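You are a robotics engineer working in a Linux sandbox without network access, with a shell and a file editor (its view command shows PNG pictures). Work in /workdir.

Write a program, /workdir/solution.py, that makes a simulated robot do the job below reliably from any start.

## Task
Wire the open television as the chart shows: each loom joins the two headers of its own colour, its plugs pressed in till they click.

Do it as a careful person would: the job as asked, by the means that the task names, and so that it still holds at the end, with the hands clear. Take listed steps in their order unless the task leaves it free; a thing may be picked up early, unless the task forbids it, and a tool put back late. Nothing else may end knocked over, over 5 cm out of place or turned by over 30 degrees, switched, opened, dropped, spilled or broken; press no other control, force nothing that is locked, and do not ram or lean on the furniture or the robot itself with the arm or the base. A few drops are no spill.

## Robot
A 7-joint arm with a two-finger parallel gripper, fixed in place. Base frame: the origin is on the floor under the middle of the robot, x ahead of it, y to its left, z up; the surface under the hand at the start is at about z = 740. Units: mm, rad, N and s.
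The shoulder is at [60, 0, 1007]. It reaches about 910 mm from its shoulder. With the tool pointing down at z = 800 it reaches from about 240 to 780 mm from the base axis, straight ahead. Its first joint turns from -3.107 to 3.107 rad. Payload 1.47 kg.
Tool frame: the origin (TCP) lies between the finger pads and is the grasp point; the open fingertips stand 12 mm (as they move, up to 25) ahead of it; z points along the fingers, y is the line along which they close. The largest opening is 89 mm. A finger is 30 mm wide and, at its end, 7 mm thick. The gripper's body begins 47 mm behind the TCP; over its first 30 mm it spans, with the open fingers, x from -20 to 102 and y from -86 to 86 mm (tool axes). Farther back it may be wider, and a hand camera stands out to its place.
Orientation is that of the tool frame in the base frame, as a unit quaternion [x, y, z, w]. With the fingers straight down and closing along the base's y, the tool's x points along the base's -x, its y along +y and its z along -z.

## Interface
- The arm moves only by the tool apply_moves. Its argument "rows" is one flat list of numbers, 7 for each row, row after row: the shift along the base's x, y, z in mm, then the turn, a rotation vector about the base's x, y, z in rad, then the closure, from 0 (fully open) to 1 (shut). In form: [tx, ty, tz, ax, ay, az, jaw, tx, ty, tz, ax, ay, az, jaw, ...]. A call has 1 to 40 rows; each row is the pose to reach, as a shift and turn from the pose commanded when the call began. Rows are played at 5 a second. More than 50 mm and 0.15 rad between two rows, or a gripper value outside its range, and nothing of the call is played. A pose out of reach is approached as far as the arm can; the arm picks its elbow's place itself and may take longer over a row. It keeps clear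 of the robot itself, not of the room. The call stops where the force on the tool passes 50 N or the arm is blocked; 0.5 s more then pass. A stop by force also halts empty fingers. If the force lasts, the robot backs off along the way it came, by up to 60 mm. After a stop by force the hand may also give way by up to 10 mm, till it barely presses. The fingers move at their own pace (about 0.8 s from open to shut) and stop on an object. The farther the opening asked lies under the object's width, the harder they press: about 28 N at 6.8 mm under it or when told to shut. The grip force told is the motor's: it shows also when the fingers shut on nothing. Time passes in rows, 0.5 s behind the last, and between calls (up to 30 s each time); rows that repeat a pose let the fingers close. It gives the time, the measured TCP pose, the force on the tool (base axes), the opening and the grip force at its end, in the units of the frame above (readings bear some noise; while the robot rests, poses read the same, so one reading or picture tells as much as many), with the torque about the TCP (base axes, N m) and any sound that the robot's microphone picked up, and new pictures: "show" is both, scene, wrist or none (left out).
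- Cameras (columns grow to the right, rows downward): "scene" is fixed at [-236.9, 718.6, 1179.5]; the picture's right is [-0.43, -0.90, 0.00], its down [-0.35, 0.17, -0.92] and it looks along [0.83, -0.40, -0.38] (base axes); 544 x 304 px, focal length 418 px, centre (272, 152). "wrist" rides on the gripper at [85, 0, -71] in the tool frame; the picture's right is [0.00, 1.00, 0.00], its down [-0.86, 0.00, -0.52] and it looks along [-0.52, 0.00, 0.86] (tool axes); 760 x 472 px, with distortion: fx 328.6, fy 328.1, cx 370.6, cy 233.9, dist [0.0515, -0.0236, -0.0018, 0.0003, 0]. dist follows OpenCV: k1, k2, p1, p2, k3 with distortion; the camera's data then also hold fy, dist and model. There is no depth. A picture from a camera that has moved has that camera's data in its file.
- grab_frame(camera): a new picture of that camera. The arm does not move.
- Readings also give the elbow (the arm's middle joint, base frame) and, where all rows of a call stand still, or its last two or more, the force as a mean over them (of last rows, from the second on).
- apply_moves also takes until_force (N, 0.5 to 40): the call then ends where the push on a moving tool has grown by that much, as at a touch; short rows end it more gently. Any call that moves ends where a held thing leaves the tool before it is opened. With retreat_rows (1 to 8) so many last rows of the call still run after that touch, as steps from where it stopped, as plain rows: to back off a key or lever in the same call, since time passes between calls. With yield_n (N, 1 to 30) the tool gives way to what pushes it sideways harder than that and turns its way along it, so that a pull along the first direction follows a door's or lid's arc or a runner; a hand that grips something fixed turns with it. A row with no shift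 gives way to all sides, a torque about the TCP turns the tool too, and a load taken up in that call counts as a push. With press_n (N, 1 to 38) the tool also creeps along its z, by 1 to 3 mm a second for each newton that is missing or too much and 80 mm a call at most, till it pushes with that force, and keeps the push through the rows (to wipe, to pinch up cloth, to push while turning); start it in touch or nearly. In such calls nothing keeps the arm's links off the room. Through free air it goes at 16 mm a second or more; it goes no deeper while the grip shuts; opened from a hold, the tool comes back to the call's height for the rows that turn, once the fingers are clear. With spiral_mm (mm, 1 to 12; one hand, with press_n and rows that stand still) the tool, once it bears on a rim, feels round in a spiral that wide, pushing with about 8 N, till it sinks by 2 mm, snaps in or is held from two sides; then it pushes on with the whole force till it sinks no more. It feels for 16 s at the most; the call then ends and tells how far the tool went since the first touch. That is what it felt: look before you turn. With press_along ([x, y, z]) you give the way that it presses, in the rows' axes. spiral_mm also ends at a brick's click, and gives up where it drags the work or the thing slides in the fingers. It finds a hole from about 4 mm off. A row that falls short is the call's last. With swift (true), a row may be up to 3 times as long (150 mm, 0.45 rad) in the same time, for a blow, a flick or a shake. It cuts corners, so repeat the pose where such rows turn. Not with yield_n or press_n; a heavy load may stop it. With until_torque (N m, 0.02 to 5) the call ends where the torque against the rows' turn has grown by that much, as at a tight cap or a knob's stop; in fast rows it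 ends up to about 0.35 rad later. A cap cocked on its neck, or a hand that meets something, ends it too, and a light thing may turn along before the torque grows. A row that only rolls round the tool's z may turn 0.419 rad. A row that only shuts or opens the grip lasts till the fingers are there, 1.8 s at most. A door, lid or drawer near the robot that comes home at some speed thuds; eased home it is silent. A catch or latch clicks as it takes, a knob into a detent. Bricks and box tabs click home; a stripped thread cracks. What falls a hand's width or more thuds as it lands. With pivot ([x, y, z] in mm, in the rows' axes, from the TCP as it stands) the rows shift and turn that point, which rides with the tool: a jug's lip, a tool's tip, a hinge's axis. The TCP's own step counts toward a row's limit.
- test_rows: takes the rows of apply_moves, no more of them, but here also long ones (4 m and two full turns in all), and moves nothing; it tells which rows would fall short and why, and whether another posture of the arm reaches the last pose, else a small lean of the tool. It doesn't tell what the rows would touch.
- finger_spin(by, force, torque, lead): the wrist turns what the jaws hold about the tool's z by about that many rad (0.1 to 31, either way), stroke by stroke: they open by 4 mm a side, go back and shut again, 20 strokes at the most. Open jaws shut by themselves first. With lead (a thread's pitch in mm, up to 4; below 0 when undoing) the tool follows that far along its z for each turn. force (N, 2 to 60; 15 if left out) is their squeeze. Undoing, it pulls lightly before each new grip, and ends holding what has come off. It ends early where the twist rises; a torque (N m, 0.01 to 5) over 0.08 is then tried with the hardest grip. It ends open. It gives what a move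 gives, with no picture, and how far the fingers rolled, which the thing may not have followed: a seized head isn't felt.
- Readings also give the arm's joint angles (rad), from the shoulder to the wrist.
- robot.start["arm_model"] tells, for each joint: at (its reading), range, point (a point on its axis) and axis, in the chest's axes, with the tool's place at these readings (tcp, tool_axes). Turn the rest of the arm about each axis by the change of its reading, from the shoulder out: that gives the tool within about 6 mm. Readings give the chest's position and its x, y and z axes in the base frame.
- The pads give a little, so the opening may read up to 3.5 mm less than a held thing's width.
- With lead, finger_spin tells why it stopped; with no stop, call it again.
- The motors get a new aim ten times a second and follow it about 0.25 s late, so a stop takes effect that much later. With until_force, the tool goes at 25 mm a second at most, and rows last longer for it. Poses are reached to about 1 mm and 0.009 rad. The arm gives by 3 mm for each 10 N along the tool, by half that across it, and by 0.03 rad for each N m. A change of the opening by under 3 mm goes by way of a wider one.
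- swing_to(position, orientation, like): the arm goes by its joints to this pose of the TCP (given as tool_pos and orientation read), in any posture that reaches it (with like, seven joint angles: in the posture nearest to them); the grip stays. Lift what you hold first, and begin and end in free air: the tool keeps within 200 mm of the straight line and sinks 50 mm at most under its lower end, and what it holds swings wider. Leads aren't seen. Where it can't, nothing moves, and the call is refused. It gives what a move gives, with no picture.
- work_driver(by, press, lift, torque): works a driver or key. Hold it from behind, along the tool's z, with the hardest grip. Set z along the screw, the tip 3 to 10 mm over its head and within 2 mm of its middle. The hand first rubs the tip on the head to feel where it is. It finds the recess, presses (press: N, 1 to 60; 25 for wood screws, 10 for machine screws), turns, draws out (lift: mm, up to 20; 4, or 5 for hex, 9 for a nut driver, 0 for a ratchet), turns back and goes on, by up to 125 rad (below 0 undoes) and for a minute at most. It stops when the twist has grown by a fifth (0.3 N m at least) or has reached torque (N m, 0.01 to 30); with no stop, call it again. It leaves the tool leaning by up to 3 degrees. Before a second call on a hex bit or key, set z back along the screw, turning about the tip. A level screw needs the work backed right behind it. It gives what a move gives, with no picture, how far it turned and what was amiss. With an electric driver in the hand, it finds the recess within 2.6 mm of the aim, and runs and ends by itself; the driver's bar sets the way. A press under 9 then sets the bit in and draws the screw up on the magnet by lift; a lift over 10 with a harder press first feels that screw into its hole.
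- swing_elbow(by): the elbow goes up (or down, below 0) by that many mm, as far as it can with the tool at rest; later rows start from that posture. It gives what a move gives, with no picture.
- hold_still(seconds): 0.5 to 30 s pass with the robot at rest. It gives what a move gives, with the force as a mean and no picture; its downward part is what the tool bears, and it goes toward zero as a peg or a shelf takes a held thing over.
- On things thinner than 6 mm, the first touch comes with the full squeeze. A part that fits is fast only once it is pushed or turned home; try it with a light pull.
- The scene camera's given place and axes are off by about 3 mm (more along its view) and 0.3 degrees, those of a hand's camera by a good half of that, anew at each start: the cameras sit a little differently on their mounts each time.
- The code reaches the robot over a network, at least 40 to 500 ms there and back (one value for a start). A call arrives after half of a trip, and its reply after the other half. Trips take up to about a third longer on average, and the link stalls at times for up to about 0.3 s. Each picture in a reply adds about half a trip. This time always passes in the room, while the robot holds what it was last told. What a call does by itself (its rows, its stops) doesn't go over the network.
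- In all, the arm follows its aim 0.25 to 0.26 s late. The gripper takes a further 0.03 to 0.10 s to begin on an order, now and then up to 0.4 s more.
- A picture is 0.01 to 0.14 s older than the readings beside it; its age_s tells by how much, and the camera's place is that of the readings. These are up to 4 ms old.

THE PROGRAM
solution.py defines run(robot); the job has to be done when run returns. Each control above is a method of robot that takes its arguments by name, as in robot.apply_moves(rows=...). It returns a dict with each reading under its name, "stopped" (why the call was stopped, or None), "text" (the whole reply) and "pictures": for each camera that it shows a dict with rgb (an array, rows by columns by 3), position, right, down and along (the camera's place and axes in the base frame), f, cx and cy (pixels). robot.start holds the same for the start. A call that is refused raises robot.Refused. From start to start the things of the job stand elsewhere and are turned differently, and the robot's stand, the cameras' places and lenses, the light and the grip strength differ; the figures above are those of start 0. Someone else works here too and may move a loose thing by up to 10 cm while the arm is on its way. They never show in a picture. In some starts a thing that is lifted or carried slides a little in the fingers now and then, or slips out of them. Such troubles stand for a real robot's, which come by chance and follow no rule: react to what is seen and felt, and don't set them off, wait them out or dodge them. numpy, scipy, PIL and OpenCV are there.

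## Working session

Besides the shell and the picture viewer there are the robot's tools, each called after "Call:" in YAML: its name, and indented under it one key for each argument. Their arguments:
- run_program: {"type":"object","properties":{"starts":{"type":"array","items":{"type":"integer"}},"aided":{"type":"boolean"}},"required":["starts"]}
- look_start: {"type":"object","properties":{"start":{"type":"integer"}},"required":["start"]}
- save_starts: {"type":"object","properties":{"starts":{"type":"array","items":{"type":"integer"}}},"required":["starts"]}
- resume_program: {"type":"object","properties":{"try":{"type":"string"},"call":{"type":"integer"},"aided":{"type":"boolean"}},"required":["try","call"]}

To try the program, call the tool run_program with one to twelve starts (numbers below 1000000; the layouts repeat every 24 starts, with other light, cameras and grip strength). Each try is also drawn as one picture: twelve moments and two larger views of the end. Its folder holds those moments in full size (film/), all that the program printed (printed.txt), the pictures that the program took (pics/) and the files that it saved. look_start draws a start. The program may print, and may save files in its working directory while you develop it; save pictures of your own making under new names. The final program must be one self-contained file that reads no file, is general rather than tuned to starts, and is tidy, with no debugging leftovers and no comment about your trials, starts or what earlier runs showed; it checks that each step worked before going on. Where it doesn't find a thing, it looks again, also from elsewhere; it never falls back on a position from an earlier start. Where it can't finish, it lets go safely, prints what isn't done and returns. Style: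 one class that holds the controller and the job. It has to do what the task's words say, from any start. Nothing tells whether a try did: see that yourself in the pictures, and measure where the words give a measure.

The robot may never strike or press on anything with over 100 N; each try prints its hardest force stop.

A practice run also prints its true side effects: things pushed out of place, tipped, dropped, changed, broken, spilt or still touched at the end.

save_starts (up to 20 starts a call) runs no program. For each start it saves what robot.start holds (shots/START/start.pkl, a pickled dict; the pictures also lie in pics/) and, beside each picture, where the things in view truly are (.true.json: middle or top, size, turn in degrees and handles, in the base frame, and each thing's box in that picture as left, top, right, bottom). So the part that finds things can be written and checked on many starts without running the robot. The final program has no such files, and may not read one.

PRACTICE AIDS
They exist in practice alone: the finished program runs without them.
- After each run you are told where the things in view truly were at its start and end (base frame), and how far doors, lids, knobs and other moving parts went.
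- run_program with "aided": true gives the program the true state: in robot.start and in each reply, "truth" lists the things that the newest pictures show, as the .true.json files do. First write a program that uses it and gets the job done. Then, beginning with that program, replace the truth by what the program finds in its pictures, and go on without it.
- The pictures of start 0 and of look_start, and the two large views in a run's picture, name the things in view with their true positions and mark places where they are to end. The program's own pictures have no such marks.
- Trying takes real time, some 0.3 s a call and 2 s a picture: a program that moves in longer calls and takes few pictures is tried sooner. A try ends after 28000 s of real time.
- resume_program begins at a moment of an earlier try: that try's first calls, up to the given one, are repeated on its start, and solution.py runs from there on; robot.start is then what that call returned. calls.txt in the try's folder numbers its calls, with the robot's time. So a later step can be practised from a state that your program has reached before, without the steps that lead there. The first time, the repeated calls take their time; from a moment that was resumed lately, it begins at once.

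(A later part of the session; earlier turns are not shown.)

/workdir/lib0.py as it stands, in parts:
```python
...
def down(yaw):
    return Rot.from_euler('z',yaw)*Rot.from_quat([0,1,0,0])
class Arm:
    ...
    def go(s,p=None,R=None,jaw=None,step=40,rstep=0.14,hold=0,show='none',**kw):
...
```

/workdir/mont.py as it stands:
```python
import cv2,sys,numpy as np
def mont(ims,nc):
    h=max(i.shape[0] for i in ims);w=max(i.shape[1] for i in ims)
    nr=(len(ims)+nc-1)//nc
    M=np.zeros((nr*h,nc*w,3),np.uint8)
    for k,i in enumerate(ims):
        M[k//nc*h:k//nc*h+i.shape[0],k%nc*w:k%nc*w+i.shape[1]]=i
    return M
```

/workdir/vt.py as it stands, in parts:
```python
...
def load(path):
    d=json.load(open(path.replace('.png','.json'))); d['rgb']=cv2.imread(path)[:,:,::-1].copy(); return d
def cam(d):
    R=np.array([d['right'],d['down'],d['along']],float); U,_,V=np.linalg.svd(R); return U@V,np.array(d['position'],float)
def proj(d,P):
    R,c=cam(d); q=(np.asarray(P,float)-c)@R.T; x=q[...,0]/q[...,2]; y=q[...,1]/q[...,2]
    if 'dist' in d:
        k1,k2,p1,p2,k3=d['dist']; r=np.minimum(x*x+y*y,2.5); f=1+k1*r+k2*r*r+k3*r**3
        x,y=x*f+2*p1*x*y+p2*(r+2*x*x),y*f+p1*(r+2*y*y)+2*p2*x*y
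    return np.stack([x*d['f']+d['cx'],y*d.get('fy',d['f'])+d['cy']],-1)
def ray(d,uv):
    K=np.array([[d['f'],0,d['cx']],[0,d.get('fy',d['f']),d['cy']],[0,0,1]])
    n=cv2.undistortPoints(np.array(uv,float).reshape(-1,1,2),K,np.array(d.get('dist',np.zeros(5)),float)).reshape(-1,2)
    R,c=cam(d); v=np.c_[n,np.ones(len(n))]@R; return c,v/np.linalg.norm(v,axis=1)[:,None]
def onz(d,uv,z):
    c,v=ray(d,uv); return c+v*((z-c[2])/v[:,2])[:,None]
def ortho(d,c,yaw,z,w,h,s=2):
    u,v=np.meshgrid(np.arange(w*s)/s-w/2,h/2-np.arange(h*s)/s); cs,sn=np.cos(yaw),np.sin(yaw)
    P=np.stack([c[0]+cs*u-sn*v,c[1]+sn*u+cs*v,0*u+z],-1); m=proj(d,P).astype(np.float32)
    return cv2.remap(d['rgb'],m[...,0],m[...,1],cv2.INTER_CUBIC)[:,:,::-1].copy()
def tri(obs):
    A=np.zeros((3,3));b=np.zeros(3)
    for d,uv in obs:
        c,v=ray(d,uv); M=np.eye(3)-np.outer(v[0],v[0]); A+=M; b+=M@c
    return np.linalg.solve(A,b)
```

View /workdir/v/a.png

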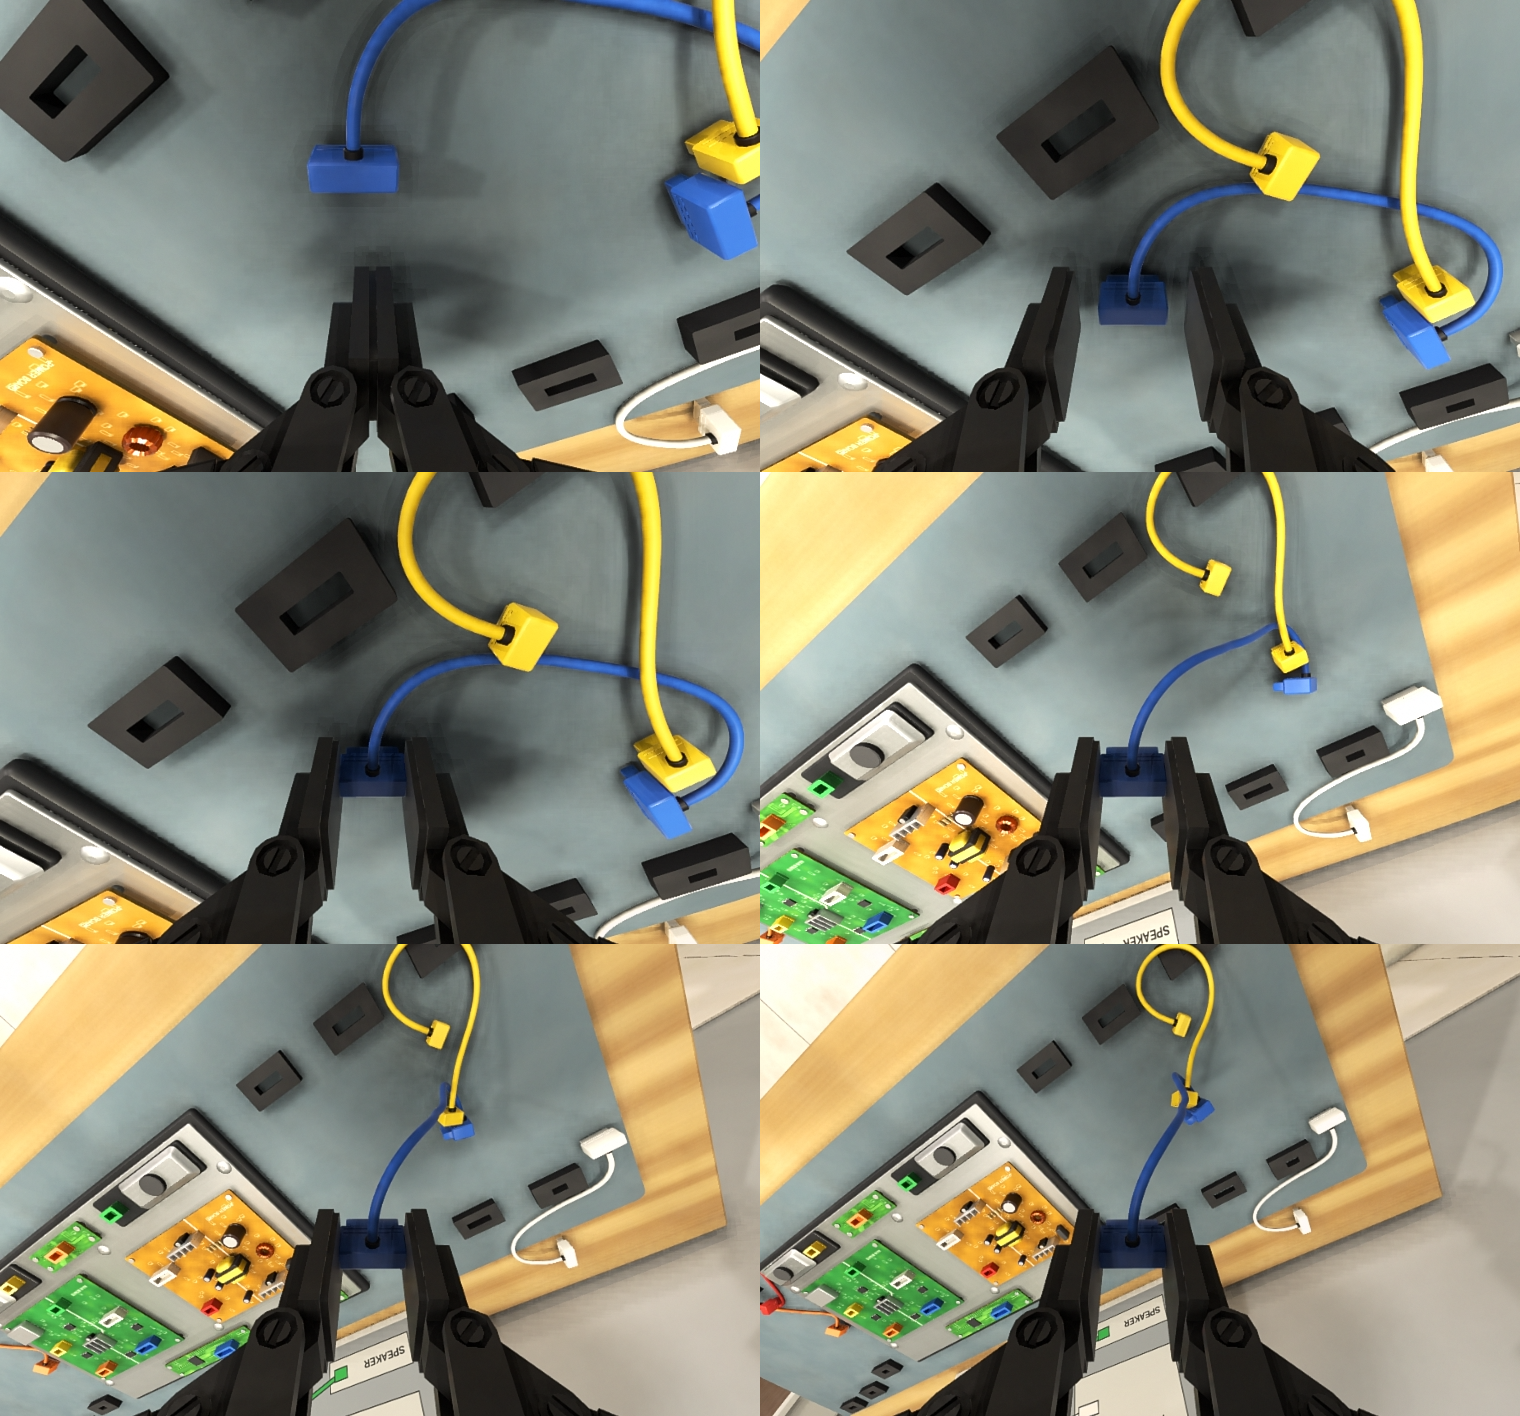

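View /workdir/v/b.png

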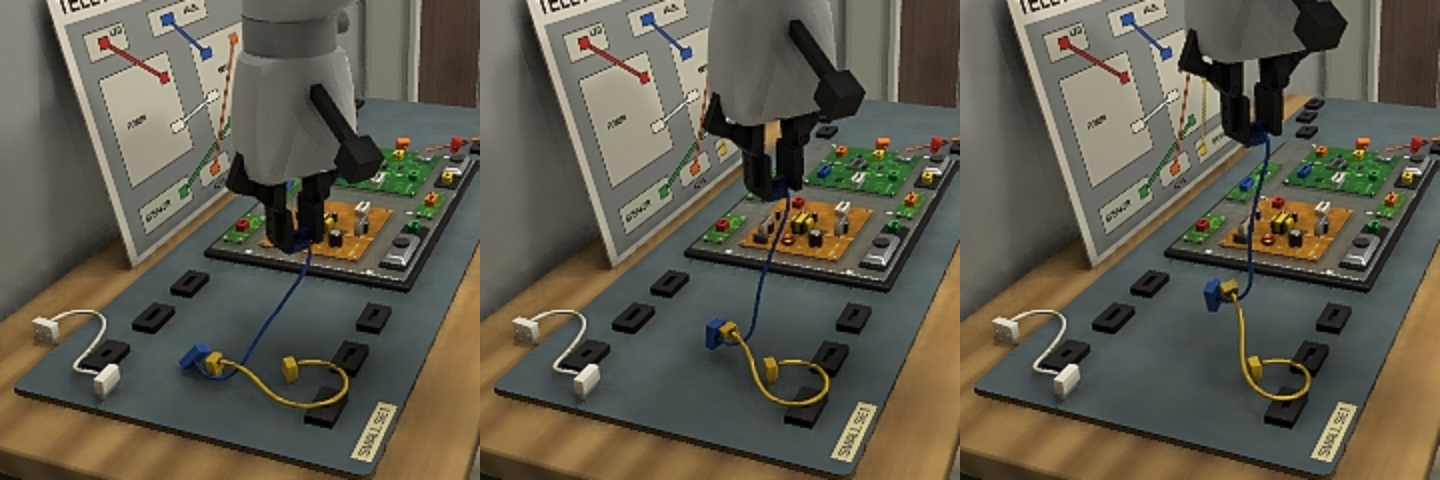

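```bash
cd /workdir
cat lib0.py - > solution.py <<'E'
def run(robot):
    a=Arm(robot)
    c=np.array([605,291.]); u=np.array([1,-1])/2**.5; v=np.array([1,1])/2**.5
    for x,y,z,yaw,op in [(0,40,960,0,89),(0,40,900,0,89),(-70,-20,820,0,89),(50,-20,820,0,89),(100,70,820,0,89),(-70,70,830,0,89),(0,0,880,50,89),(0,0,880,-50,89),(60,0,850,-90,89),(-60,0,850,90,89),(0,40,900,0,89),(0,40,900,0,40),(0,40,900,0,0),(0,40,900,0,89)]:
        a.go([*(c+x*u+y*v),z],down(np.radians(45+yaw)),jaw=1-op/89,hold=3,show='wrist'); print(a.last['tool_pos'],a.p.round(1),a.last['pictures']['wrist']['rgb'].mean().round())
    for p,yaw in [((317,507),0),((317,507),60),((317,507),120),((317,507),-50),((368,650),46),((368,650),136),((368,650),-10)]:
        y=np.radians(yaw)
        a.go([a.p[0],a.p[1],max(a.p[2],800)])
        a.go([p[0],p[1],a.p[2]],down(y))
        a.go([p[0],p[1],800],down(y),hold=3,show='wrist'); print(a.last['tool_pos'],a.p.round(1),a.last['pictures']['wrist']['rgb'].mean().round())
    pickle.dump(a.log,open('log.pkl','wb'))
E
```

```text
(no output)
```

Call:
run_program:
  starts: [0]
  aided: true

```text
start 0: the program ran to its end; ended at 87 s after 35 calls; force stops 0; side effects: none; picture: runs/006_start0/film.png
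truly, at the start (base frame, mm): white loom middle [447.0, 655.0, 753.0]; white loom plug middle [368.0, 650.0, 757.0], turned -44.0 degrees; white loom plug middle [482.0, 684.0, 750.0], turned -143.0 degrees; red loom middle [689.0, 68.0, 752.0]; red loom plug middle [727.0, 80.0, 759.0], turned -177.0 degrees; red loom plug middle [633.0, 35.0, 751.0], turned 44.0 degrees; blue loom middle [338.0, 536.0, 756.0]; blue loom plug middle [375.0, 476.0, 757.0], turned 101.0 degrees; blue loom plug middle [370.0, 584.0, 757.0], turned 51.0 degrees; green loom middle [606.0, 55.0, 752.0]; green loom plug middle [524.0, 99.0, 750.0], turned 152.0 degrees; green loom plug middle [681.0, 8.0, 757.0], turned -39.0 degrees; yellow loom middle [301.0, 514.0, 758.0]; yellow loom plug middle [317.0, 507.0, 757.0], turned 174.0 degrees; yellow loom plug middle [350.0, 577.0, 757.0], turned 142.0 degrees; orange loom middle [746.0, 27.0, 756.0]
truly, at the end (base frame, mm): white loom middle [425.0, 681.0, 753.0]; white loom plug middle [359.0, 729.0, 750.0], turned -89.0 degrees; white loom plug middle [472.0, 684.0, 750.0], turned 180.0 degrees; blue loom middle [349.0, 635.0, 753.0]; blue loom plug middle [367.0, 550.0, 757.0], turned 63.0 degrees; blue loom plug middle [380.0, 704.0, 751.0], turned 80.0 degrees; green loom plug middle [524.0, 99.0, 750.0], turned 152.0 degrees; yellow loom middle [320.0, 515.0, 755.0]; yellow loom plug middle [315.0, 517.0, 757.0], turned -109.0 degrees; yellow loom plug middle [353.0, 568.0, 757.0], turned 133.0 degrees; orange loom plug middle [766.0, 148.0, 757.0], turned 82.0 degrees
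[632.7, 315.9, 959.3] [633.3 319.3 960. ] 96.0
[633.4, 317.0, 901.1] [633.3 319.3 900. ] 96.0
[542.8, 324.9, 820.9] [541.4 326.4 820. ] 85.0
[628.5, 242.6, 822.1] [626.2 241.5 820. ] 83.0
[687.5, 257.1, 821.2] [725.2 269.8 820. ] 89.0
[563.8, 376.8, 828.5] [605. 390. 830.] 91.0
[564.8, 334.9, 852.3] [605. 291. 880.] 93.0
[564.9, 334.9, 851.2] [605. 291. 880.] 93.0
[607.6, 292.5, 821.6] [647.4 248.6 850. ] 93.0
[539.9, 360.2, 822.8] [562.6 333.4 850. ] 84.0
[610.9, 347.7, 871.8] [633.3 319.3 900. ] 98.0
[610.9, 347.7, 871.8] [633.3 319.3 900. ] 99.0
[610.9, 347.7, 871.8] [633.3 319.3 900. ] 102.0
[610.9, 347.7, 871.8] [633.3 319.3 900. ] 104.0
[296.3, 532.2, 772.5] [317. 507. 800.] 84.0
[294.6, 534.2, 772.4] [317. 507. 800.] 84.0
[293.8, 533.8, 772.4] [317. 507. 800.] 80.0
[293.8, 533.8, 772.9] [317. 507. 800.] 78.0
[341.7, 665.4, 773.9] [368. 650. 800.] 78.0
[340.8, 666.0, 773.3] [368. 650. 800.] 80.0
[341.1, 665.0, 773.3] [368. 650. 800.] 91.0
```

```bash
cd /workdir; python3 -c "
from vt import *
L=pickle.load(open('runs/006_start0/log.pkl','rb'))
for o in L[4:9]: print(o['stopped'],[k for k in o if k not in ('stopped', 'text', 'time', 'tool_pos', 'orientation', 'wrist_force', 'torque', 'opening', 'grasp_force', 'joint angles', 'elbow', 'chest position', 'chest axes', 'truth', 'pictures')],o['text'].split('\n')[-1],o['joint angles'])
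print(L[4]['text'])
P=[o['pictures']['wrist']['rgb'][:,:,::-1] for o in L if o['pictures']]
cv2.imwrite('v/a.png',cv2.resize(mont([P[i] for i in (1,4,6,8,11,12)],3),None,fx=.67,fy=.67,interpolation=cv2.INTER_AREA))
"
```

```text
None ['out of reach, approached as far as the arm can', "joints allow a turn about the tool's z of"] chest axes: [[1.0, 0.0, 0.0], [0.0, 1.0, 0.0], [0.0, 0.0, 1.0]] [-0.204, 1.513, 1.667, 1.065, -1.571, 1.681, -3.063]
None ['mean force', "joints allow a turn about the tool's z of"] chest axes: [[1.0, 0.0, 0.0], [0.0, 1.0, 0.0], [0.0, 0.0, 1.0]] [-0.15, 1.511, 1.686, 1.389, -1.536, 1.693, -2.679]
None ['out of reach, approached as far as the arm can', "joints allow a turn about the tool's z of"] chest axes: [[1.0, 0.0, 0.0], [0.0, 1.0, 0.0], [0.0, 0.0, 1.0]] [-0.264, 1.567, 1.805, 1.499, -1.583, 1.799, -3.058]
None ['mean force', "joints allow a turn about the tool's z of"] chest axes: [[1.0, 0.0, 0.0], [0.0, 1.0, 0.0], [0.0, 0.0, 1.0]] [-0.258, 1.571, 1.806, 1.496, -1.592, 1.808, -1.312]
None ['mean force', "joints allow a turn about the tool's z of"] chest axes: [[1.0, 0.0, 0.0], [0.0, 1.0, 0.0], [0.0, 0.0, 1.0]] [-0.319, 1.614, 1.78, 1.442, -1.644, 1.77, -0.74]
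time: 12.3
tool_pos: [687.5, 257.1, 821.2]
orientation: [-0.382, 0.924, -0.002, 0.002]
wrist_force: [0.4, -0.8, 0.7]
torque: [-0.02, -0.01, -0.02]
opening: 88.7
grasp_force: 0.0
joint angles: [-0.204, 1.513, 1.667, 1.065, -1.571, 1.681, -3.063]
elbow: [356.7, -7.7, 1029.3]
out of reach, approached as far as the arm can: row 2 (row 2: joint 7 at its end (1 is at the shoulder); short by 7.0 mm and 0.0 rad)
joints allow a turn about the tool's z of: [6.109, 0.0]
chest position: [-0.2, -0.1, 1007.0]
chest axes: [[1.0, 0.0, 0.0], [0.0, 1.0, 0.0], [0.0, 0.0, 1.0]]
```

View /workdir/v/a.png

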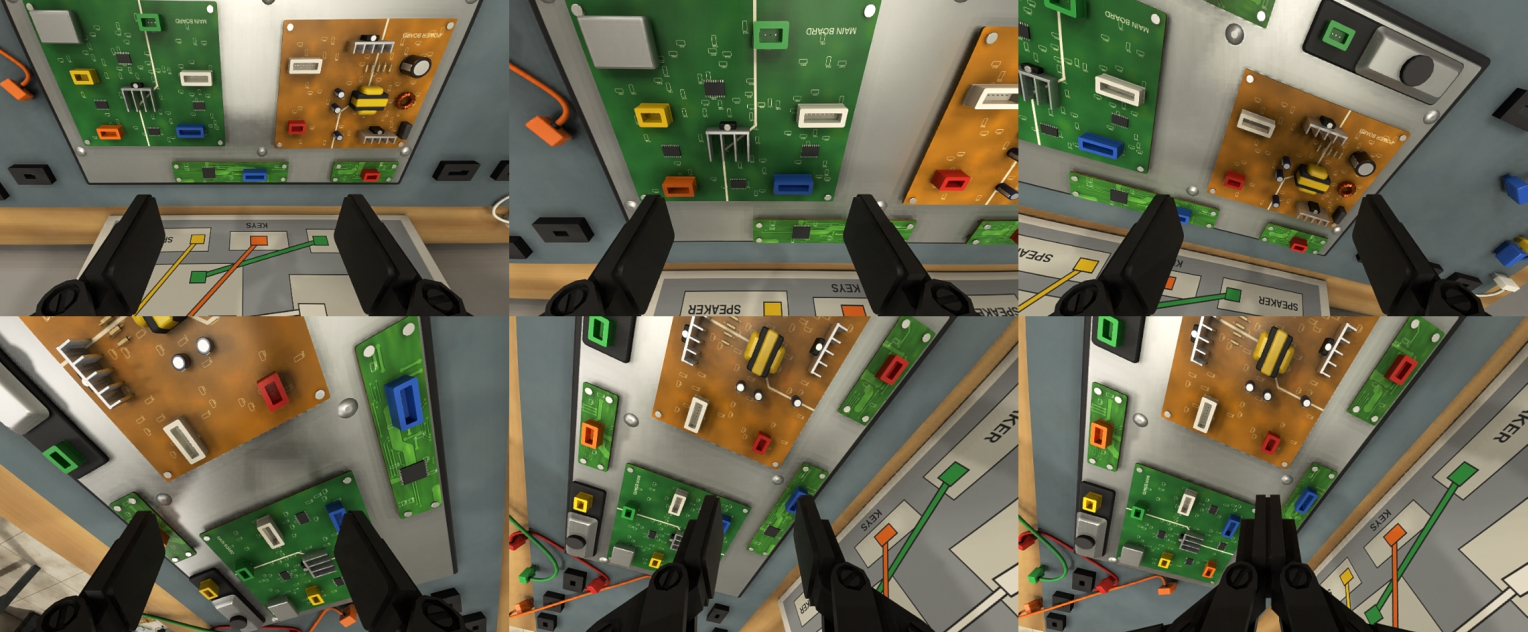

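```bash
cd /workdir
cat > ba.py <<'E'
from vt import *
from scipy.optimize import least_squares
from scipy.spatial.transform import Rotation as Rot
from scipy import ndimage as ni
H=[('red',-133.5,96),('red',-46.5,39.5),('blue',-6,96),('blue',58,43.5),('white',-46,-16.5),('white',46,-6.5),('orange',135.5,45.5),('orange',6,-86),('yellow',140.5,-6.5),('yellow',84,-88.5),('green',76,-46.5),('green',-72,-86)]
W=dict(red=14,green=14,yellow=14,orange=18,white=24,blue=24)
L=[o for o in pickle.load(open('runs/006_start0/log.pkl','rb')) if o['pictures']][:11]
def cor(o,m):
    d=dict(o['pictures']['wrist']); R,c=cam(d)
    d['position']=c+m[:3]@R; R=Rot.from_rotvec(m[3:6]/100).as_matrix()@R; d['right'],d['down'],d['along']=R
    d['f']=d['f']*(1+m[6]/100); d['fy']=d['fy']*(1+m[6]/100); d['cx']=d['cx']+m[7]; d['cy']=d['cy']+m[8]
    return d
for o in L[:11:2]:
    R,c=cam(o['pictures']['wrist']); T=Rot.from_quat(o['orientation']).as_matrix(); print((T.T@(c-o['tool_pos'])).round(2),(R@T).round(4)[[0,2]].ravel())
yaw=-np.pi/4; Rz=Rot.from_euler('z',yaw).as_matrix()
c0=np.array([548.6,226,774.5])-Rz@[6,-86,0]
P=np.array([c0+Rz@[x,y,0] for _,x,y in H]); m=np.zeros(9)
S=10
def meas(d,p,w,rng):
    im=ortho(d,p,yaw,p[2],44,28,S).astype(np.float32)
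    gx=np.linalg.norm(ni.gaussian_filter(im,(2,2,0),order=(0,1,0)),axis=2); gy=np.linalg.norm(ni.gaussian_filter(im,(2,2,0),order=(1,0,0)),axis=2)
    gx=np.sqrt(gx);gy=np.sqrt(gy)
    sc=0
    for a,b in (((w-1.4)/2,3.1),((w+3.6)/2,5.6)):
        X=ni.uniform_filter1d(gx,int(2*(b-.7)*S)|1,axis=0); Y=ni.uniform_filter1d(gy,int(2*(a-.7)*S)|1,axis=1)
        A=int(round(a*S));B=int(round(b*S))
        sc=sc+np.roll(X,A,1)+np.roll(X,-A,1)+np.roll(Y,B,0)+np.roll(Y,-B,0)
    r=int(rng*S); s=sc[140-r:141+r,220-r:221+r]; j,i=np.unravel_index(s.argmax(),s.shape)
    return p+Rz@[(i-r)/S,-(j-r)/S,0],s.max(),im
for it in range(3):
    obs=[];pat={}
    for k,o in enumerate(L):
        d=cor(o,m)
        for h,(col,_,_) in enumerate(H):
            uv=proj(d,P[h])
            if not(35<uv[0]<725 and 22<uv[1]<272):continue
            q,s,im=meas(d,P[h],W[col],2.5 if it==0 else 1); obs.append((k,h,proj(d,q))); pat.setdefault(h,[]).append(im)
    def res(x):
        Q=x[9:].reshape(-1,3); D=[cor(o,x[:9]) for o in L]
        return np.r_[np.concatenate([proj(D[k],Q[h])-u for k,h,u in obs]),x[:9]*.05]
    r=least_squares(res,np.r_[m,P.ravel()],loss='soft_l1',f_scale=.3); m=r.x[:9];P=r.x[9:].reshape(-1,3)
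    print(len(obs),'rms',np.median(abs(r.fun)),np.std(r.fun),m.round(2))
print(((P-P[7])@Rz+[6,-86,P[7,2]]).round(2),P[7])
pickle.dump((m,P),open('ba0.pkl','wb'))
cv2.imwrite('v/a.png',mont([np.mean(pat[h],0).astype(np.uint8)[40:240,40:400] for h in range(12)],4))
for h in range(12):
    im=np.mean(pat[h],0)
    from scipy.signal import find_peaks
    out=[]
    for pr,c in ((im[125:155].mean(0),220),(im[:,185:255].mean(1),140)):
        g=np.linalg.norm(ni.gaussian_filter1d(pr,1,axis=0,order=1),axis=1); pk=find_peaks(g,height=g.max()*.25)[0]; out.append(((pk-c)/S).tolist())
    print(H[h][0],out)
E
python3 ba.py
```

```text
[ 86.23   0.25 -70.23] [-1.80e-03  1.00e+00 -8.00e-04 -5.17e-01 -2.00e-04  8.56e-01]
[ 85.98  -0.1  -70.6 ] [-1.000e-04  1.000e+00 -1.200e-03 -5.159e-01  1.000e-03  8.567e-01]
[ 85.9   -0.13 -70.39] [-0.0012  1.     -0.0024 -0.5159  0.0014  0.8566]
[ 85.83  -0.12 -70.38] [-5.000e-04  1.000e+00 -3.200e-03 -5.162e-01  2.500e-03  8.564e-01]
[ 84.77  -0.57 -70.6 ] [-6.000e-04  1.000e+00  2.300e-03 -5.176e-01 -2.300e-03  8.556e-01]
[ 85.45  -0.58 -70.6 ] [-1.000e-03  1.000e+00 -2.000e-04 -5.150e-01 -3.000e-04  8.572e-01]
48 rms 0.29755502533063805 1.122193041106264 [ 0.91 -5.41 10.18  0.47 -0.93 -0.3  -1.03  5.41  0.84]
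50 rms 0.2530572886327036 0.7520124355912021 [ 0.67 -3.    6.32  0.16 -0.75 -0.28 -1.06  4.07 -0.78]
49 rms 0.217857315167862 0.7189976025523985 [ 0.5  -3.79  8.17  0.57 -1.11 -0.36 -1.74  5.41 -0.21]
[[-134.17   97.02  771.84]
 [ -45.49   39.86  767.64]
 [  -6.4    99.55  764.14]
 [  57.37   43.43  768.19]
 [ -46.13  -16.17  768.45]
 [  46.14   -5.93  766.5 ]
 [ 126.51   37.78  783.76]
 [   6.    -86.    767.32]
 [ 140.06   -6.38  766.69]
 [ 103.48  -78.87  695.77]
 [  76.57  -46.33  767.82]
 [ -71.88  -85.83  765.9 ]] [549.41384113 226.25900411 767.3225113 ]
red [[-9.0, -7.4, -6.3, -4.4, 4.1, 6.3, 6.9, 8.9, 19.7, 20.4], [-13.3, -8.8, -5.9, -3.1, 2.3, 5.1, 10.9]]
red [[-14.0, -12.5, -10.3, -9.0, -6.3, 4.4, 7.3], [-10.2, -8.0, -6.1, -5.2, -2.7, -1.9, 0.3, 2.0, 2.9, 3.7, 5.1, 8.9, 10.2, 11.6, 12.1, 12.9]]
blue [[-14.8, -12.2, -11.4, -9.5, 11.3, 12.2, 12.5, 15.1, 15.7, 19.9, 20.7, 21.7], [-13.5, -12.8, -11.8, -10.0, -8.4, -6.9, -6.1, -5.5, -3.9, -3.1, -2.0, 0.3, 1.1, 3.1, 4.7, 5.1, 6.9, 9.5, 10.1, 12.8, 13.3, 13.8]]
blue [[-11.6, -8.8, 11.4, 14.2], [-11.6, -5.7, -2.9, 2.8, 5.6]]
white [[-14.1, -12.6, -11.3, -9.9, 9.1, 10.4, 12.1, 13.2, 14.1], [-8.0, -6.5, -5.4, -3.7, -2.5, -0.2, 1.8, 2.7, 3.2, 4.5, 5.6, 6.8, 8.0, 9.3]]
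white [[-21.8, -13.8, -13.2, -12.0, -11.1, -10.3, -9.2, 10.0, 11.2, 12.7, 14.0], [-5.7, -2.7, 2.9, 5.6, 7.3]]
orange [[-10.5, -8.6, -5.3, 5.5, 8.4, 10.8], [-13.9, -12.0, -7.3, -6.1, -4.9, -4.1, -3.5, -2.5, 2.0, 2.6, 3.0, 3.8, 4.4, 5.3, 6.2, 7.2, 8.0, 8.9]]
orange [[-11.0, -8.2, -0.3, 6.3, 9.0], [-10.1, -9.6, -6.4, -5.5, -3.6, -2.8, 1.8, 2.8, 4.7, 5.5, 6.1, 6.6, 8.5, 12.5]]
yellow [[-10.2, -6.8, -4.1, 6.2, 9.0, 9.7, 10.2], [-5.6, -3.0, 2.2, 2.7, 5.4, 6.6, 8.3]]
yellow [[-17.3, -15.1, -14.4, -12.3, -8.0, 9.3, 13.6, 21.4], [-13.4, -9.5, -8.6, -4.1, 5.0, 9.3, 10.5]]
green [[-21.5, -21.0, -19.4, -8.9, -6.1, -3.4, 4.2, 7.1], [-5.4, -2.7, 0.7, 2.7, 5.6, 13.0, 13.4, 13.8]]
green [[-21.0, -9.0, -6.3, 2.1, 4.4, 7.4, 9.7, 11.2, 13.4, 14.1, 17.6], [-12.2, -5.5, -2.7, 2.8, 5.6, 8.8, 10.3, 13.8]]
```

View /workdir/v/a.png

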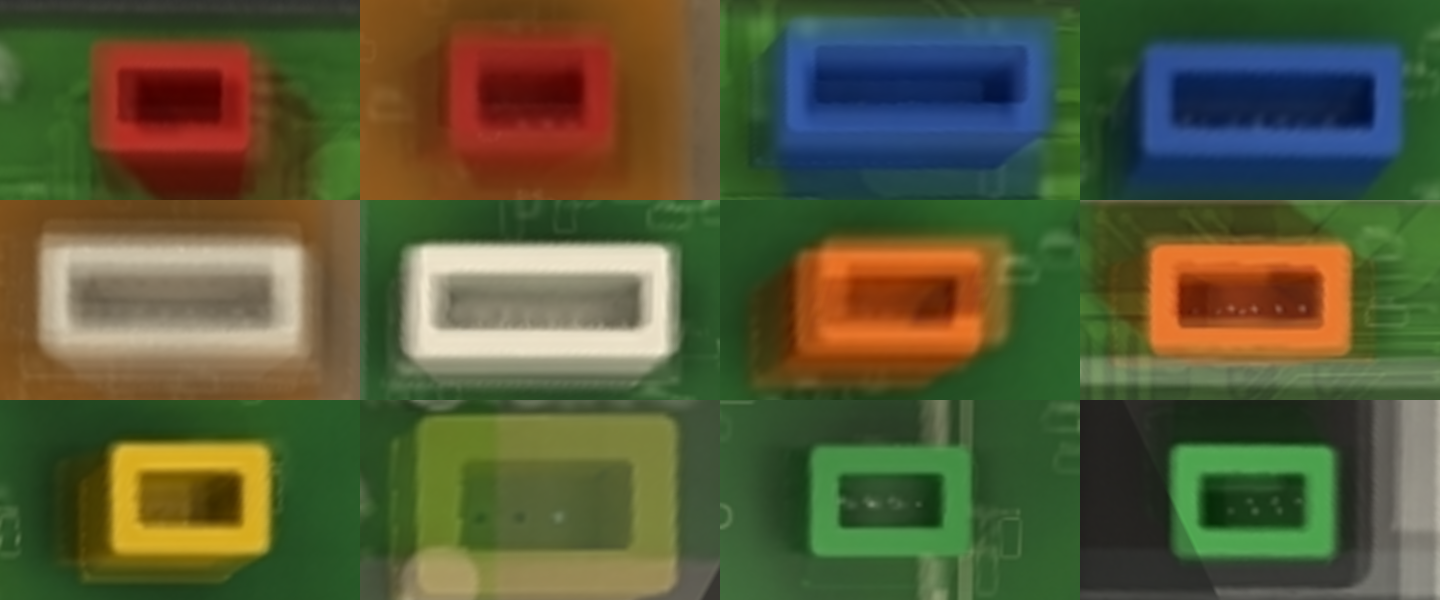

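```bash
cd /workdir; python3 - <<'E'
s=open('ba.py').read()
s=s.replace("(((w-1.4)/2,3.1),((w+3.6)/2,5.6))","(((w-3.5)/2,2.75),((w+2)/2,5.5))")
s=s.replace("R,c=cam(d)\n    d['position']","R,c=cam(d)\n    if MODE:\n        T=Rot.from_quat(o['orientation']).as_matrix(); c=o['tool_pos']+T@[85.5,0,-70.5]; R=np.array([[0,1,0],[-.8566,0,-.516],[-.516,0,.8566]])@T.T\n    d['position']")
s=s.replace("from vt import *","from vt import *\nimport sys;MODE=int(sys.argv[1]);FX=float(sys.argv[2])")
s=s.replace("x[:9]*.05","x[:9]*np.r_[[.05]*6,[FX]*3]").replace("for o in L[:11:2]","for o in []").replace("for h in range(12):\n    im=np.mean","for h in (range(12) if len(sys.argv)>3 else []):\n    im=np.mean").replace("height=g.max()*.25","height=g.max()*.35")
s=s.replace("print(((P-P[7])@Rz+[6,-86,P[7,2]]).round(2),P[7])","print(((P-P[7])@Rz+[6,-86,P[7,2]]).round(1).tolist(),P[7])")
open('ba.py','w').write(s)
E
python3 ba.py 1 100;python3 ba.py 1 .05; python3 ba.py 0 .05; python3 ba.py 0 100 1
```

```text
48 rms 0.2144106861675823 0.6946150946480151 [ 0.59 -5.33 11.36 -0.04  0.19 -0.09 -0.    0.    0.  ]
47 rms 0.17147665453427408 0.6138764830260635 [ 0.51 -4.07  9.38  0.03  0.21 -0.1  -0.    0.    0.  ]
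47 rms 0.17634152002801784 0.6576498581043309 [ 0.57 -5.07 11.02  0.02  0.26 -0.07  0.    0.    0.  ]
[[-134.1, 98.8, 760.5], [-45.7, 40.0, 761.9], [-5.3, 97.6, 761.8], [58.1, 42.1, 765.7], [-45.7, -16.0, 762.4], [46.7, -6.7, 763.9], [136.3, 45.1, 763.6], [6.0, -86.0, 762.6], [141.1, -6.8, 763.8], [-675.8, -392.1, 3274.7], [76.3, -46.4, 763.2], [-72.1, -85.6, 761.4]] [549.6242371  227.38794805 762.56727993]
48 rms 0.16483204784134387 0.6729041674856034 [ 0.85 -6.63 14.33  0.56 -0.32 -0.3  -0.53  2.65  2.13]
47 rms 0.11672667508946688 0.6117923331635462 [ 0.75 -4.78 11.38  0.67 -0.49 -0.34 -0.65  3.38  2.1 ]
47 rms 0.15079149575035444 0.6218930501615758 [ 0.63 -4.32 10.53  0.59 -0.51 -0.39 -0.73  3.36  1.27]
[[-133.8, 98.8, 763.8], [-45.3, 39.7, 763.7], [-4.6, 97.6, 763.2], [58.9, 42.6, 765.8], [-45.5, -16.4, 764.5], [46.8, -6.6, 765.0], [137.5, 45.4, 763.6], [6.0, -86.0, 763.7], [141.6, -6.6, 764.2], [87.0, -86.7, 756.1], [76.5, -46.3, 764.3], [-71.9, -85.7, 762.7]] [549.77895993 227.69490482 763.67424294]
48 rms 0.25163849879112377 0.7368313231695084 [ 0.74 -3.36  8.21  0.59 -0.49 -0.12 -0.83  3.36  1.81]
47 rms 0.24591444680211794 0.6837288421939338 [ 0.75 -3.25  8.41  1.02 -0.6  -0.19 -1.32  3.62  2.8 ]
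46 rms 0.2349726802167993 0.666624063416211 [ 0.49 -4.75 11.15  1.   -0.88 -0.28 -1.93  4.24  1.91]
[[-133.8, 97.7, 767.1], [-45.6, 39.1, 765.3], [-4.8, 97.3, 764.2], [59.2, 42.8, 765.8], [-45.7, -16.7, 765.7], [46.9, -6.7, 765.3], [137.8, 45.5, 764.0], [6.0, -86.0, 764.3], [142.3, -6.3, 763.5], [59.0, -99.1, 850.1], [76.5, -46.3, 764.6], [-71.5, -85.9, 763.7]] [549.04668299 227.32454563 764.31829149]
48 rms 0.23053978427250854 0.7638412572673478 [ 0.51 -3.27  6.95  0.02  0.21  0.18 -0.    0.    0.  ]
47 rms 0.2549409597072838 0.703147958764006 [ 0.56 -2.75  6.58  0.04  0.26  0.1  -0.    0.    0.  ]
47 rms 0.1631154349925623 0.5108300997767007 [ 0.05  0.03  2.68  0.11  0.15  0.07 -0.    0.    0.  ]
[[-133.7, 98.3, 772.3], [-45.8, 39.9, 772.3], [-5.5, 96.0, 772.3], [58.0, 42.6, 774.8], [-45.8, -16.0, 772.5], [46.5, -6.4, 773.3], [135.7, 45.1, 773.9], [6.0, -86.0, 772.7], [141.9, -6.1, 771.7], [88.6, -84.4, 759.9], [76.2, -46.3, 772.8], [-71.9, -85.9, 772.7]] [549.6178532  227.03383564 772.70511793]
red [[-8.1, -5.1, 5.3, 8.1], [-9.1, -7.5, -6.3, -3.5, 1.9, 4.7, 10.6]]
red [[-9.1, -8.5, -7.9, -5.1, 5.4, 8.4], [-7.4, -6.0, -4.6, -3.3, -2.9, 1.0, 1.9, 2.7, 3.7, 4.8, 5.4, 9.3, 12.1]]
blue [[-13.0, -10.2, 10.2, 13.2, 17.9], [-12.5, -11.5, -8.1, -6.6, -5.4, -3.4, -2.0, 0.1, 0.8, 2.9, 4.5, 6.5, 9.1, 9.6, 12.7, 13.2, 13.8]]
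blue [[-13.0, -10.1, 10.1, 12.9], [-5.6, -2.8, 2.9, 5.6]]
white [[-13.0, -10.2, 10.2, 13.0], [-5.6, -2.8, 2.8, 5.4]]
white [[-13.6, -12.9, -10.1, 9.8, 10.4, 13.1], [-5.6, -2.7, 2.9, 5.4]]
orange [[-10.1, -7.2, 7.2, 10.1], [-13.6, -5.6, -2.8, 2.9, 5.6, 9.1]]
orange [[-10.1, -7.3, 7.2, 10.0], [-10.0, -5.6, -2.9, 2.7, 5.4, 6.3, 9.2, 12.3]]
yellow [[-8.1, -5.3, 5.3, 8.1], [-5.6, -2.8, 2.7, 5.6]]
yellow [[-13.6, -8.1, -6.9, -4.8, 3.1, 5.1, 12.5], [-8.4, -3.3, -1.2, 2.9, 5.4, 11.9, 12.5, 12.9]]
green [[-21.3, -20.5, -20.0, -18.4, -8.0, -5.2, -2.4, 5.1, 5.4, 8.0], [-5.4, -2.8, 2.7, 5.5, 12.9, 13.4]]
green [[-20.2, -8.2, -7.5, -5.4, 2.7, 5.3, 8.0, 8.5, 14.3, 18.2], [-12.1, -5.6, -2.8, 2.7, 5.5, 8.9, 10.0, 13.4]]
```

```bash
cd /workdir; python3 -c "
from vt import *
from scipy.spatial.transform import Rotation as Rot
L=lambda n:load('runs/004_start0/pics/%03d_wrist.png'%n)
a,b,c,d=L(1),L(2),L(3),L(4)
Rz=Rot.from_euler('z',-np.pi/4).as_matrix(); c0=np.array([549.6,227,0])-Rz@[6,-86,0]
T=lambda p:((p-c0)@Rz).round(1)
print(c0)
print('chart keys',T(tri([(a,(309,383)),(b,(295,411))])),'spk',T(tri([(a,(375,383)),(b,(377,410))])))
s=load('shots/0/pics/000_scene.png'); w=load('shots/0/pics/000_wrist.png')
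print('foot',T(onz(a,[(472,353),(150,354)],740)),T(onz(s,[(166,192)],740)))
print('white',T(tri([(a,(350,458)),(s,(189,118))])))
c_,v=ray(s,[(121,55)]); 
for t in (800,850,900,950): print(T(c_+v[0]*t))
print('mat',T(onz(a,[(400,44),(400,345)],747)),'table',T(onz(w,[(697,258),(541,0),(355,0),(20,427)],740)))
print('tv',T(onz(a,[(491,113),(12,110),(453,324),(118,324)],760)))
print('cap',T(tri([(a,(426,232)),(b,(445,222)),(c,(624,319)),(d,(295,312))])))
print('trafo',T(tri([(a,(391,256)),(b,(399,257))])))
print('spk',T(tri([(a,(421,152)),(b,(443,106)),(c,(667,185)),(d,(248,172))])))
print('screw',T(tri([(a,(285,170)),(b,(256,136)),(c,(382,217)),(d,(20,201))])))
print('pcb screw',T(tri([(a,(307,196)),(b,(286,172)),(c,(416,259)),(d,(77,247))])))
"
cat > lib0.py <<'E'
import numpy as np, pickle, time, os
from scipy.spatial.transform import Rotation as Rot
def down(yaw):
    return Rot.from_euler('z',np.radians(yaw))*Rot.from_quat([0,1,0,0])
class Arm:
    def __init__(s,robot):
        s.r=robot; s.last=robot.start
        s.p=np.array(s.last['tool_pos'],float); s.R=Rot.from_quat(s.last['orientation']); s.jaw=1-s.last['opening']/89
        s.jaw=min(max(s.jaw,0),1); s.log=[]
        if s.last['grasp_force']>5: s.jaw=1
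    def go(s,p=None,R=None,jaw=None,step=40,rstep=0.14,hold=0,show='none',**kw):
        p=s.p if p is None else np.array(p,float); R=s.R if R is None else R; jaw=s.jaw if jaw is None else jaw
        d=p-s.p; rv=(R*s.R.inv()).as_rotvec()
        n=max(1,int(np.ceil(max(np.linalg.norm(d)/step,np.linalg.norm(rv)/rstep))))
        rows=[]
        for i in list(range(1,n+1))+[n]*hold: rows+=list(d*i/n)+list(rv*i/n)+[jaw]
        o=s.r.apply_moves(rows=[float(x) for x in rows],show=show,**kw)
        s.last=o; s.jaw=jaw
        if o['stopped'] or kw.get('press_n') or 'out of reach' in o['text']:
            s.p=np.array(o['tool_pos'],float); s.R=Rot.from_quat(o['orientation'])
            if 'out of reach' in o['text']: s.sh('SHORT')
        else: s.p=p; s.R=R
        s.log.append(o)
        return o
    def tr(s,col):
        print('   ',' ; '.join('%s y%d t%d'%(t['centre'],t['yaw'],t['tilt']) for t in s.last['truth'] if t['name']==col+' loom plug'))
    def sh(s,tag=''):
        o=s.last
        ex=[l for l in o['text'].split('\n') if not l.startswith(('chest','elbow','joint','time','tool_pos','orien','wrist_f','mean f','torque','opening','grasp_f'))]
        print(tag,o['time'],'cmd',s.p.round(1),'pos',o['tool_pos'],'F',o.get('mean force',o['wrist_force']),'op',o['opening'],ex)
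Rz=Rot.from_euler('z',-np.pi/4).as_matrix(); c0=np.array([549.6,227,0])-Rz@[6,-86,0]
def tv(x,y,z): return c0+Rz@[x,y,z]
E
cat lib0.py - > solution.py <<'E'
def run(robot):
    a=Arm(robot)
    R=down(-134)
    a.go([368,650,850],R,jaw=1-40/89,hold=2); a.sh()
    a.go([368,650,800],hold=2,show='wrist'); a.sh()
    a.go([368,650,783],step=5,hold=2); a.sh(); a.tr('white')
    a.go(jaw=1,hold=3,show='wrist'); a.sh(); a.tr('white')
    a.go([410,660,970],step=20,hold=2,show='both'); a.sh(); a.tr('white')
    R=down(-135)
    a.go(tv(-100,-140,970),R,step=30,hold=3,show='both'); a.sh(); a.tr('white')
    a.go(tv(-100,-140,920),R,step=10,hold=1); a.tr('white')
    a.go(tv(-70,-70,870),R,step=10,hold=1); a.tr('white')
    a.go(tv(-46,-16,825),R,step=10,hold=2,show='both'); a.sh(); a.tr('white')
    for k in range(3):
        a.go(a.p+tv(-46,-16,825)-a.last['tool_pos'],hold=1); a.sh('corr')
    a.go(a.p+[0,0,-13],step=4,hold=1,show='wrist');a.sh()
    print('want',tv(-46,-16,774+36))
    a.go(hold=4,press_n=15,spiral_mm=4,show='both'); a.sh('spiral'); a.tr('white')
    a.go(hold=2); a.sh('stay')
    a.go(jaw=1-34/89,hold=2); a.sh('open')
    a.go(a.p+[0,0,40],hold=2,show='both'); a.sh(); a.tr('white')
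    pickle.dump(a.log,open('log.pkl','wb'))
E
```

```text
[606.16854249 292.05382387   0.        ]
chart keys [-16.1 178.  791.2] spk [-91.9 180.8 789.3]
foot [[-218.   189.5  740. ]
 [ 196.2  188.5  740. ]] [[-199.   200.6  740. ]]
white [-64.8 205.2 863.8]
[-283.6  202.6 1054.4]
[-245.2  233.7 1046.5]
[-206.8  264.8 1038.7]
[-168.4  295.8 1030.9]
mat [[-108.  -158.2  747. ]
 [-123.1  166.7  747. ]] table [[-500.8  251.1  740. ]
 [-502.4 -114.5  740. ]
 [-395.1 -223.5  740. ]
 [ 487.4 -213.   740. ]]
tv [[-179.6 -112.4  760. ]
 [ 186.4 -113.   760. ]
 [-180.   116.5  760. ]
 [ 194.8  113.9  760. ]]
cap [-135.7  -16.4  780. ]
trafo [-100.9  -26.7  833.7]
spk [-125.9  -87.7  778. ]
screw [-14.1 -66.3 760.6]
pcb screw [-31.3 -43.8 764.1]
```

Call:
run_program:
  starts: [0]
  aided: true

```text
start 0: the program ran to its end; ended at 41 s after 17 calls; force stops 0; side effects: none; picture: runs/007_start0/film.png
truly, at the start (base frame, mm): white loom middle [447.0, 655.0, 753.0]; white loom plug middle [368.0, 650.0, 757.0], turned -44.0 degrees; white loom plug middle [482.0, 684.0, 750.0], turned -143.0 degrees; red loom middle [689.0, 68.0, 752.0]; red loom plug middle [727.0, 80.0, 759.0], turned -177.0 degrees; red loom plug middle [633.0, 35.0, 751.0], turned 44.0 degrees; blue loom middle [338.0, 536.0, 756.0]; blue loom plug middle [375.0, 476.0, 757.0], turned 101.0 degrees; blue loom plug middle [370.0, 584.0, 757.0], turned 51.0 degrees; green loom middle [606.0, 55.0, 752.0]; green loom plug middle [524.0, 99.0, 750.0], turned 152.0 degrees; green loom plug middle [681.0, 8.0, 757.0], turned -39.0 degrees; yellow loom middle [301.0, 514.0, 758.0]; yellow loom plug middle [317.0, 507.0, 757.0], turned 174.0 degrees; yellow loom plug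 middle [350.0, 577.0, 757.0], turned 142.0 degrees; orange loom middle [746.0, 27.0, 756.0]
truly, at the end (base frame, mm): white loom middle [578.0, 286.0, 774.0]; white loom plug middle [564.0, 314.0, 777.0], turned -45.0 degrees; white loom plug middle [545.0, 281.0, 773.0], turned 8.0 degrees; red loom middle [689.0, 68.0, 752.0]; red loom plug middle [727.0, 80.0, 759.0], turned -177.0 degrees; red loom plug middle [633.0, 35.0, 751.0], turned 44.0 degrees; blue loom middle [338.0, 536.0, 756.0]; blue loom plug middle [375.0, 476.0, 757.0], turned 101.0 degrees; blue loom plug middle [370.0, 584.0, 757.0], turned 51.0 degrees; green loom middle [606.0, 55.0, 752.0]; green loom plug middle [524.0, 99.0, 750.0], turned 152.0 degrees; green loom plug middle [681.0, 8.0, 757.0], turned -39.0 degrees; yellow loom middle [301.0, 514.0, 758.0]; yellow loom plug middle [317.0, 507.0, 757.0], turned 174.0 degrees; yellow loom plug middle [350.0, 577.0, 757.0], turned 142.0 degrees; orange loom middle [746.0, 27.0, 756.0]
 4.7 cmd [368. 650. 850.] pos [367.2, 649.6, 850.5] F [-0.4, -0.19, 0.38] op 39.7 []
 6.3 cmd [368. 650. 800.] pos [368.2, 649.5, 801.4] F [0.38, 0.16, -0.33] op 39.7 []
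 8.6 cmd [368. 650. 783.] pos [368.5, 649.4, 784.0] F [0.24, -0.15, -0.14] op 39.7 []
    [368.0, 650.0, 757.0] y-44 t1 ; [482.0, 684.0, 750.0] y-143 t2
 10.6 cmd [368. 650. 783.] pos [368.5, 649.4, 783.9] F [0.09, 0.01, 0.12] op 24.0 []
    [368.0, 649.0, 757.0] y-43 t1 ; [482.0, 684.0, 750.0] y-143 t2
SHORT 12.3 cmd [375.6 649.2 820.4] pos [375.6, 649.2, 820.4] F [0.6, 0.3, -0.2] op 24.0 ['out of reach, approached as far as the arm can: row 3 (row 3: the arm is stretched; short by 21.0 mm and 0.0 rad)']
 12.3 cmd [375.6 649.2 820.4] pos [375.6, 649.2, 820.4] F [0.6, 0.3, -0.2] op 24.0 ['out of reach, approached as far as the arm can: row 3 (row 3: the arm is stretched; short by 21.0 mm and 0.0 rad)']
    [376.0, 649.0, 794.0] y-44 t1 ; [486.0, 685.0, 753.0] y-146 t21
 17.1 cmd [436.5 263.8 970. ] pos [434.2, 262.2, 969.0] F [-0.14, -0.43, -0.21] op 24.0 []
    [434.0, 262.0, 942.0] y-45 t1 ; [507.0, 281.0, 816.0] y94 t86
    [435.0, 265.0, 892.0] y-45 t1 ; [515.0, 286.0, 777.0] y128 t80
    [506.0, 292.0, 842.0] y-45 t1 ; [531.0, 283.0, 772.0] y-62 t91
 25.5 cmd [562.3 313.3 825. ] pos [561.7, 314.5, 823.5] F [-0.02, 0.24, 0.1] op 24.0 []
    [561.0, 314.0, 797.0] y-45 t1 ; [545.0, 281.0, 774.0] y6 t145
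corr 27.1 cmd [563.  312.  826.5] pos [562.2, 312.9, 825.2] F [0.0, 0.1, 0.2] op 24.0 []
corr 28.3 cmd [563.1 312.4 826.3] pos [562.2, 313.1, 825.2] F [0.3, 0.2, -0.8] op 24.0 []
corr 29.6 cmd [563.2 312.6 826.1] pos [562.7, 314.0, 824.9] F [0.2, 0.1, -0.5] op 24.0 []
 31.4 cmd [563.2 312.6 813.1] pos [563.7, 314.0, 812.0] F [0.4, -0.3, 0.0] op 24.0 []
want [562.32792206 313.2670273  810.        ]
spiral 35.1 cmd [563.7 313.5 803.6] pos [563.7, 313.5, 803.6] F [-1.67, -1.08, 6.32] op 24.0 ['the tool went since the first touch: [0.1, -0.1, -4.2]', 'heard: snap', 'stopped in row 5: it sank and bears again, or is held from two sides; the commanded pose is now the measured one']
    [564.0, 313.0, 777.0] y-45 t1 ; [545.0, 281.0, 773.0] y8 t155
stay 36.9 cmd [563.7 313.5 803.6] pos [563.7, 313.5, 803.6] F [-0.17, 0.44, 0.11] op 24.0 []
open 38.6 cmd [563.7 313.5 803.6] pos [563.7, 313.5, 803.6] F [-0.17, 0.19, 0.04] op 34.1 []
 40.0 cmd [563.7 313.5 843.6] pos [565.1, 312.2, 842.6] F [-0.16, 0.25, 0.4] op 34.1 []
    [564.0, 314.0, 777.0] y-45 t0 ; [545.0, 281.0, 773.0] y8 t156
```

```bash
cd /workdir; python3 -c "
from vt import *
L=pickle.load(open('runs/007_start0/log.pkl','rb'))
P=[o['pictures']['wrist']['rgb'][:,:,::-1] for o in L if o['pictures']]
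S=[o['pictures']['scene']['rgb'][:,:,::-1] for o in L if 'scene' in o['pictures']]
s=cv2.resize(S[-2][40:229,110:414],(760,472),interpolation=cv2.INTER_CUBIC)
cv2.imwrite('v/a.png',mont([P[3],P[4],P[5],P[6],P[7],s],2))
print({k:v for k,v in L[-4].items() if k not in('truth','pictures','text')})
"
```

```text
{'stopped': 'stopped in row 5: it sank and bears again, or is held from two sides; the commanded pose is now the measured one', 'time': 35.1, 'tool_pos': [563.7, 313.5, 803.6], 'orientation': [0.925, 0.381, -0.001, -0.002], 'wrist_force': [0.7, 1.2, -1.2], 'mean force': [-1.67, -1.08, 6.32], 'torque': [-0.01, 0.0, 0.0], 'opening': 24.0, 'grasp_force': 27.5, 'joint angles': [0.716, 0.611, -0.188, 1.689, 0.147, 0.855, -0.319], 'elbow': [228.1, 131.9, 1220.1], "joints allow a turn about the tool's z of": [3.84, -3.316], 'the tool went since the first touch': [0.1, -0.1, -4.2], 'chest position': [-0.2, -0.1, 1007.0], 'chest axes': [[1.0, 0.0, 0.0], [0.0, 1.0, 0.0], [0.0, 0.0, 1.0]], 'heard': 'snap', 'stopped in row 5': 'it sank and bears again, or is held from two sides; the commanded pose is now the measured one'}
```

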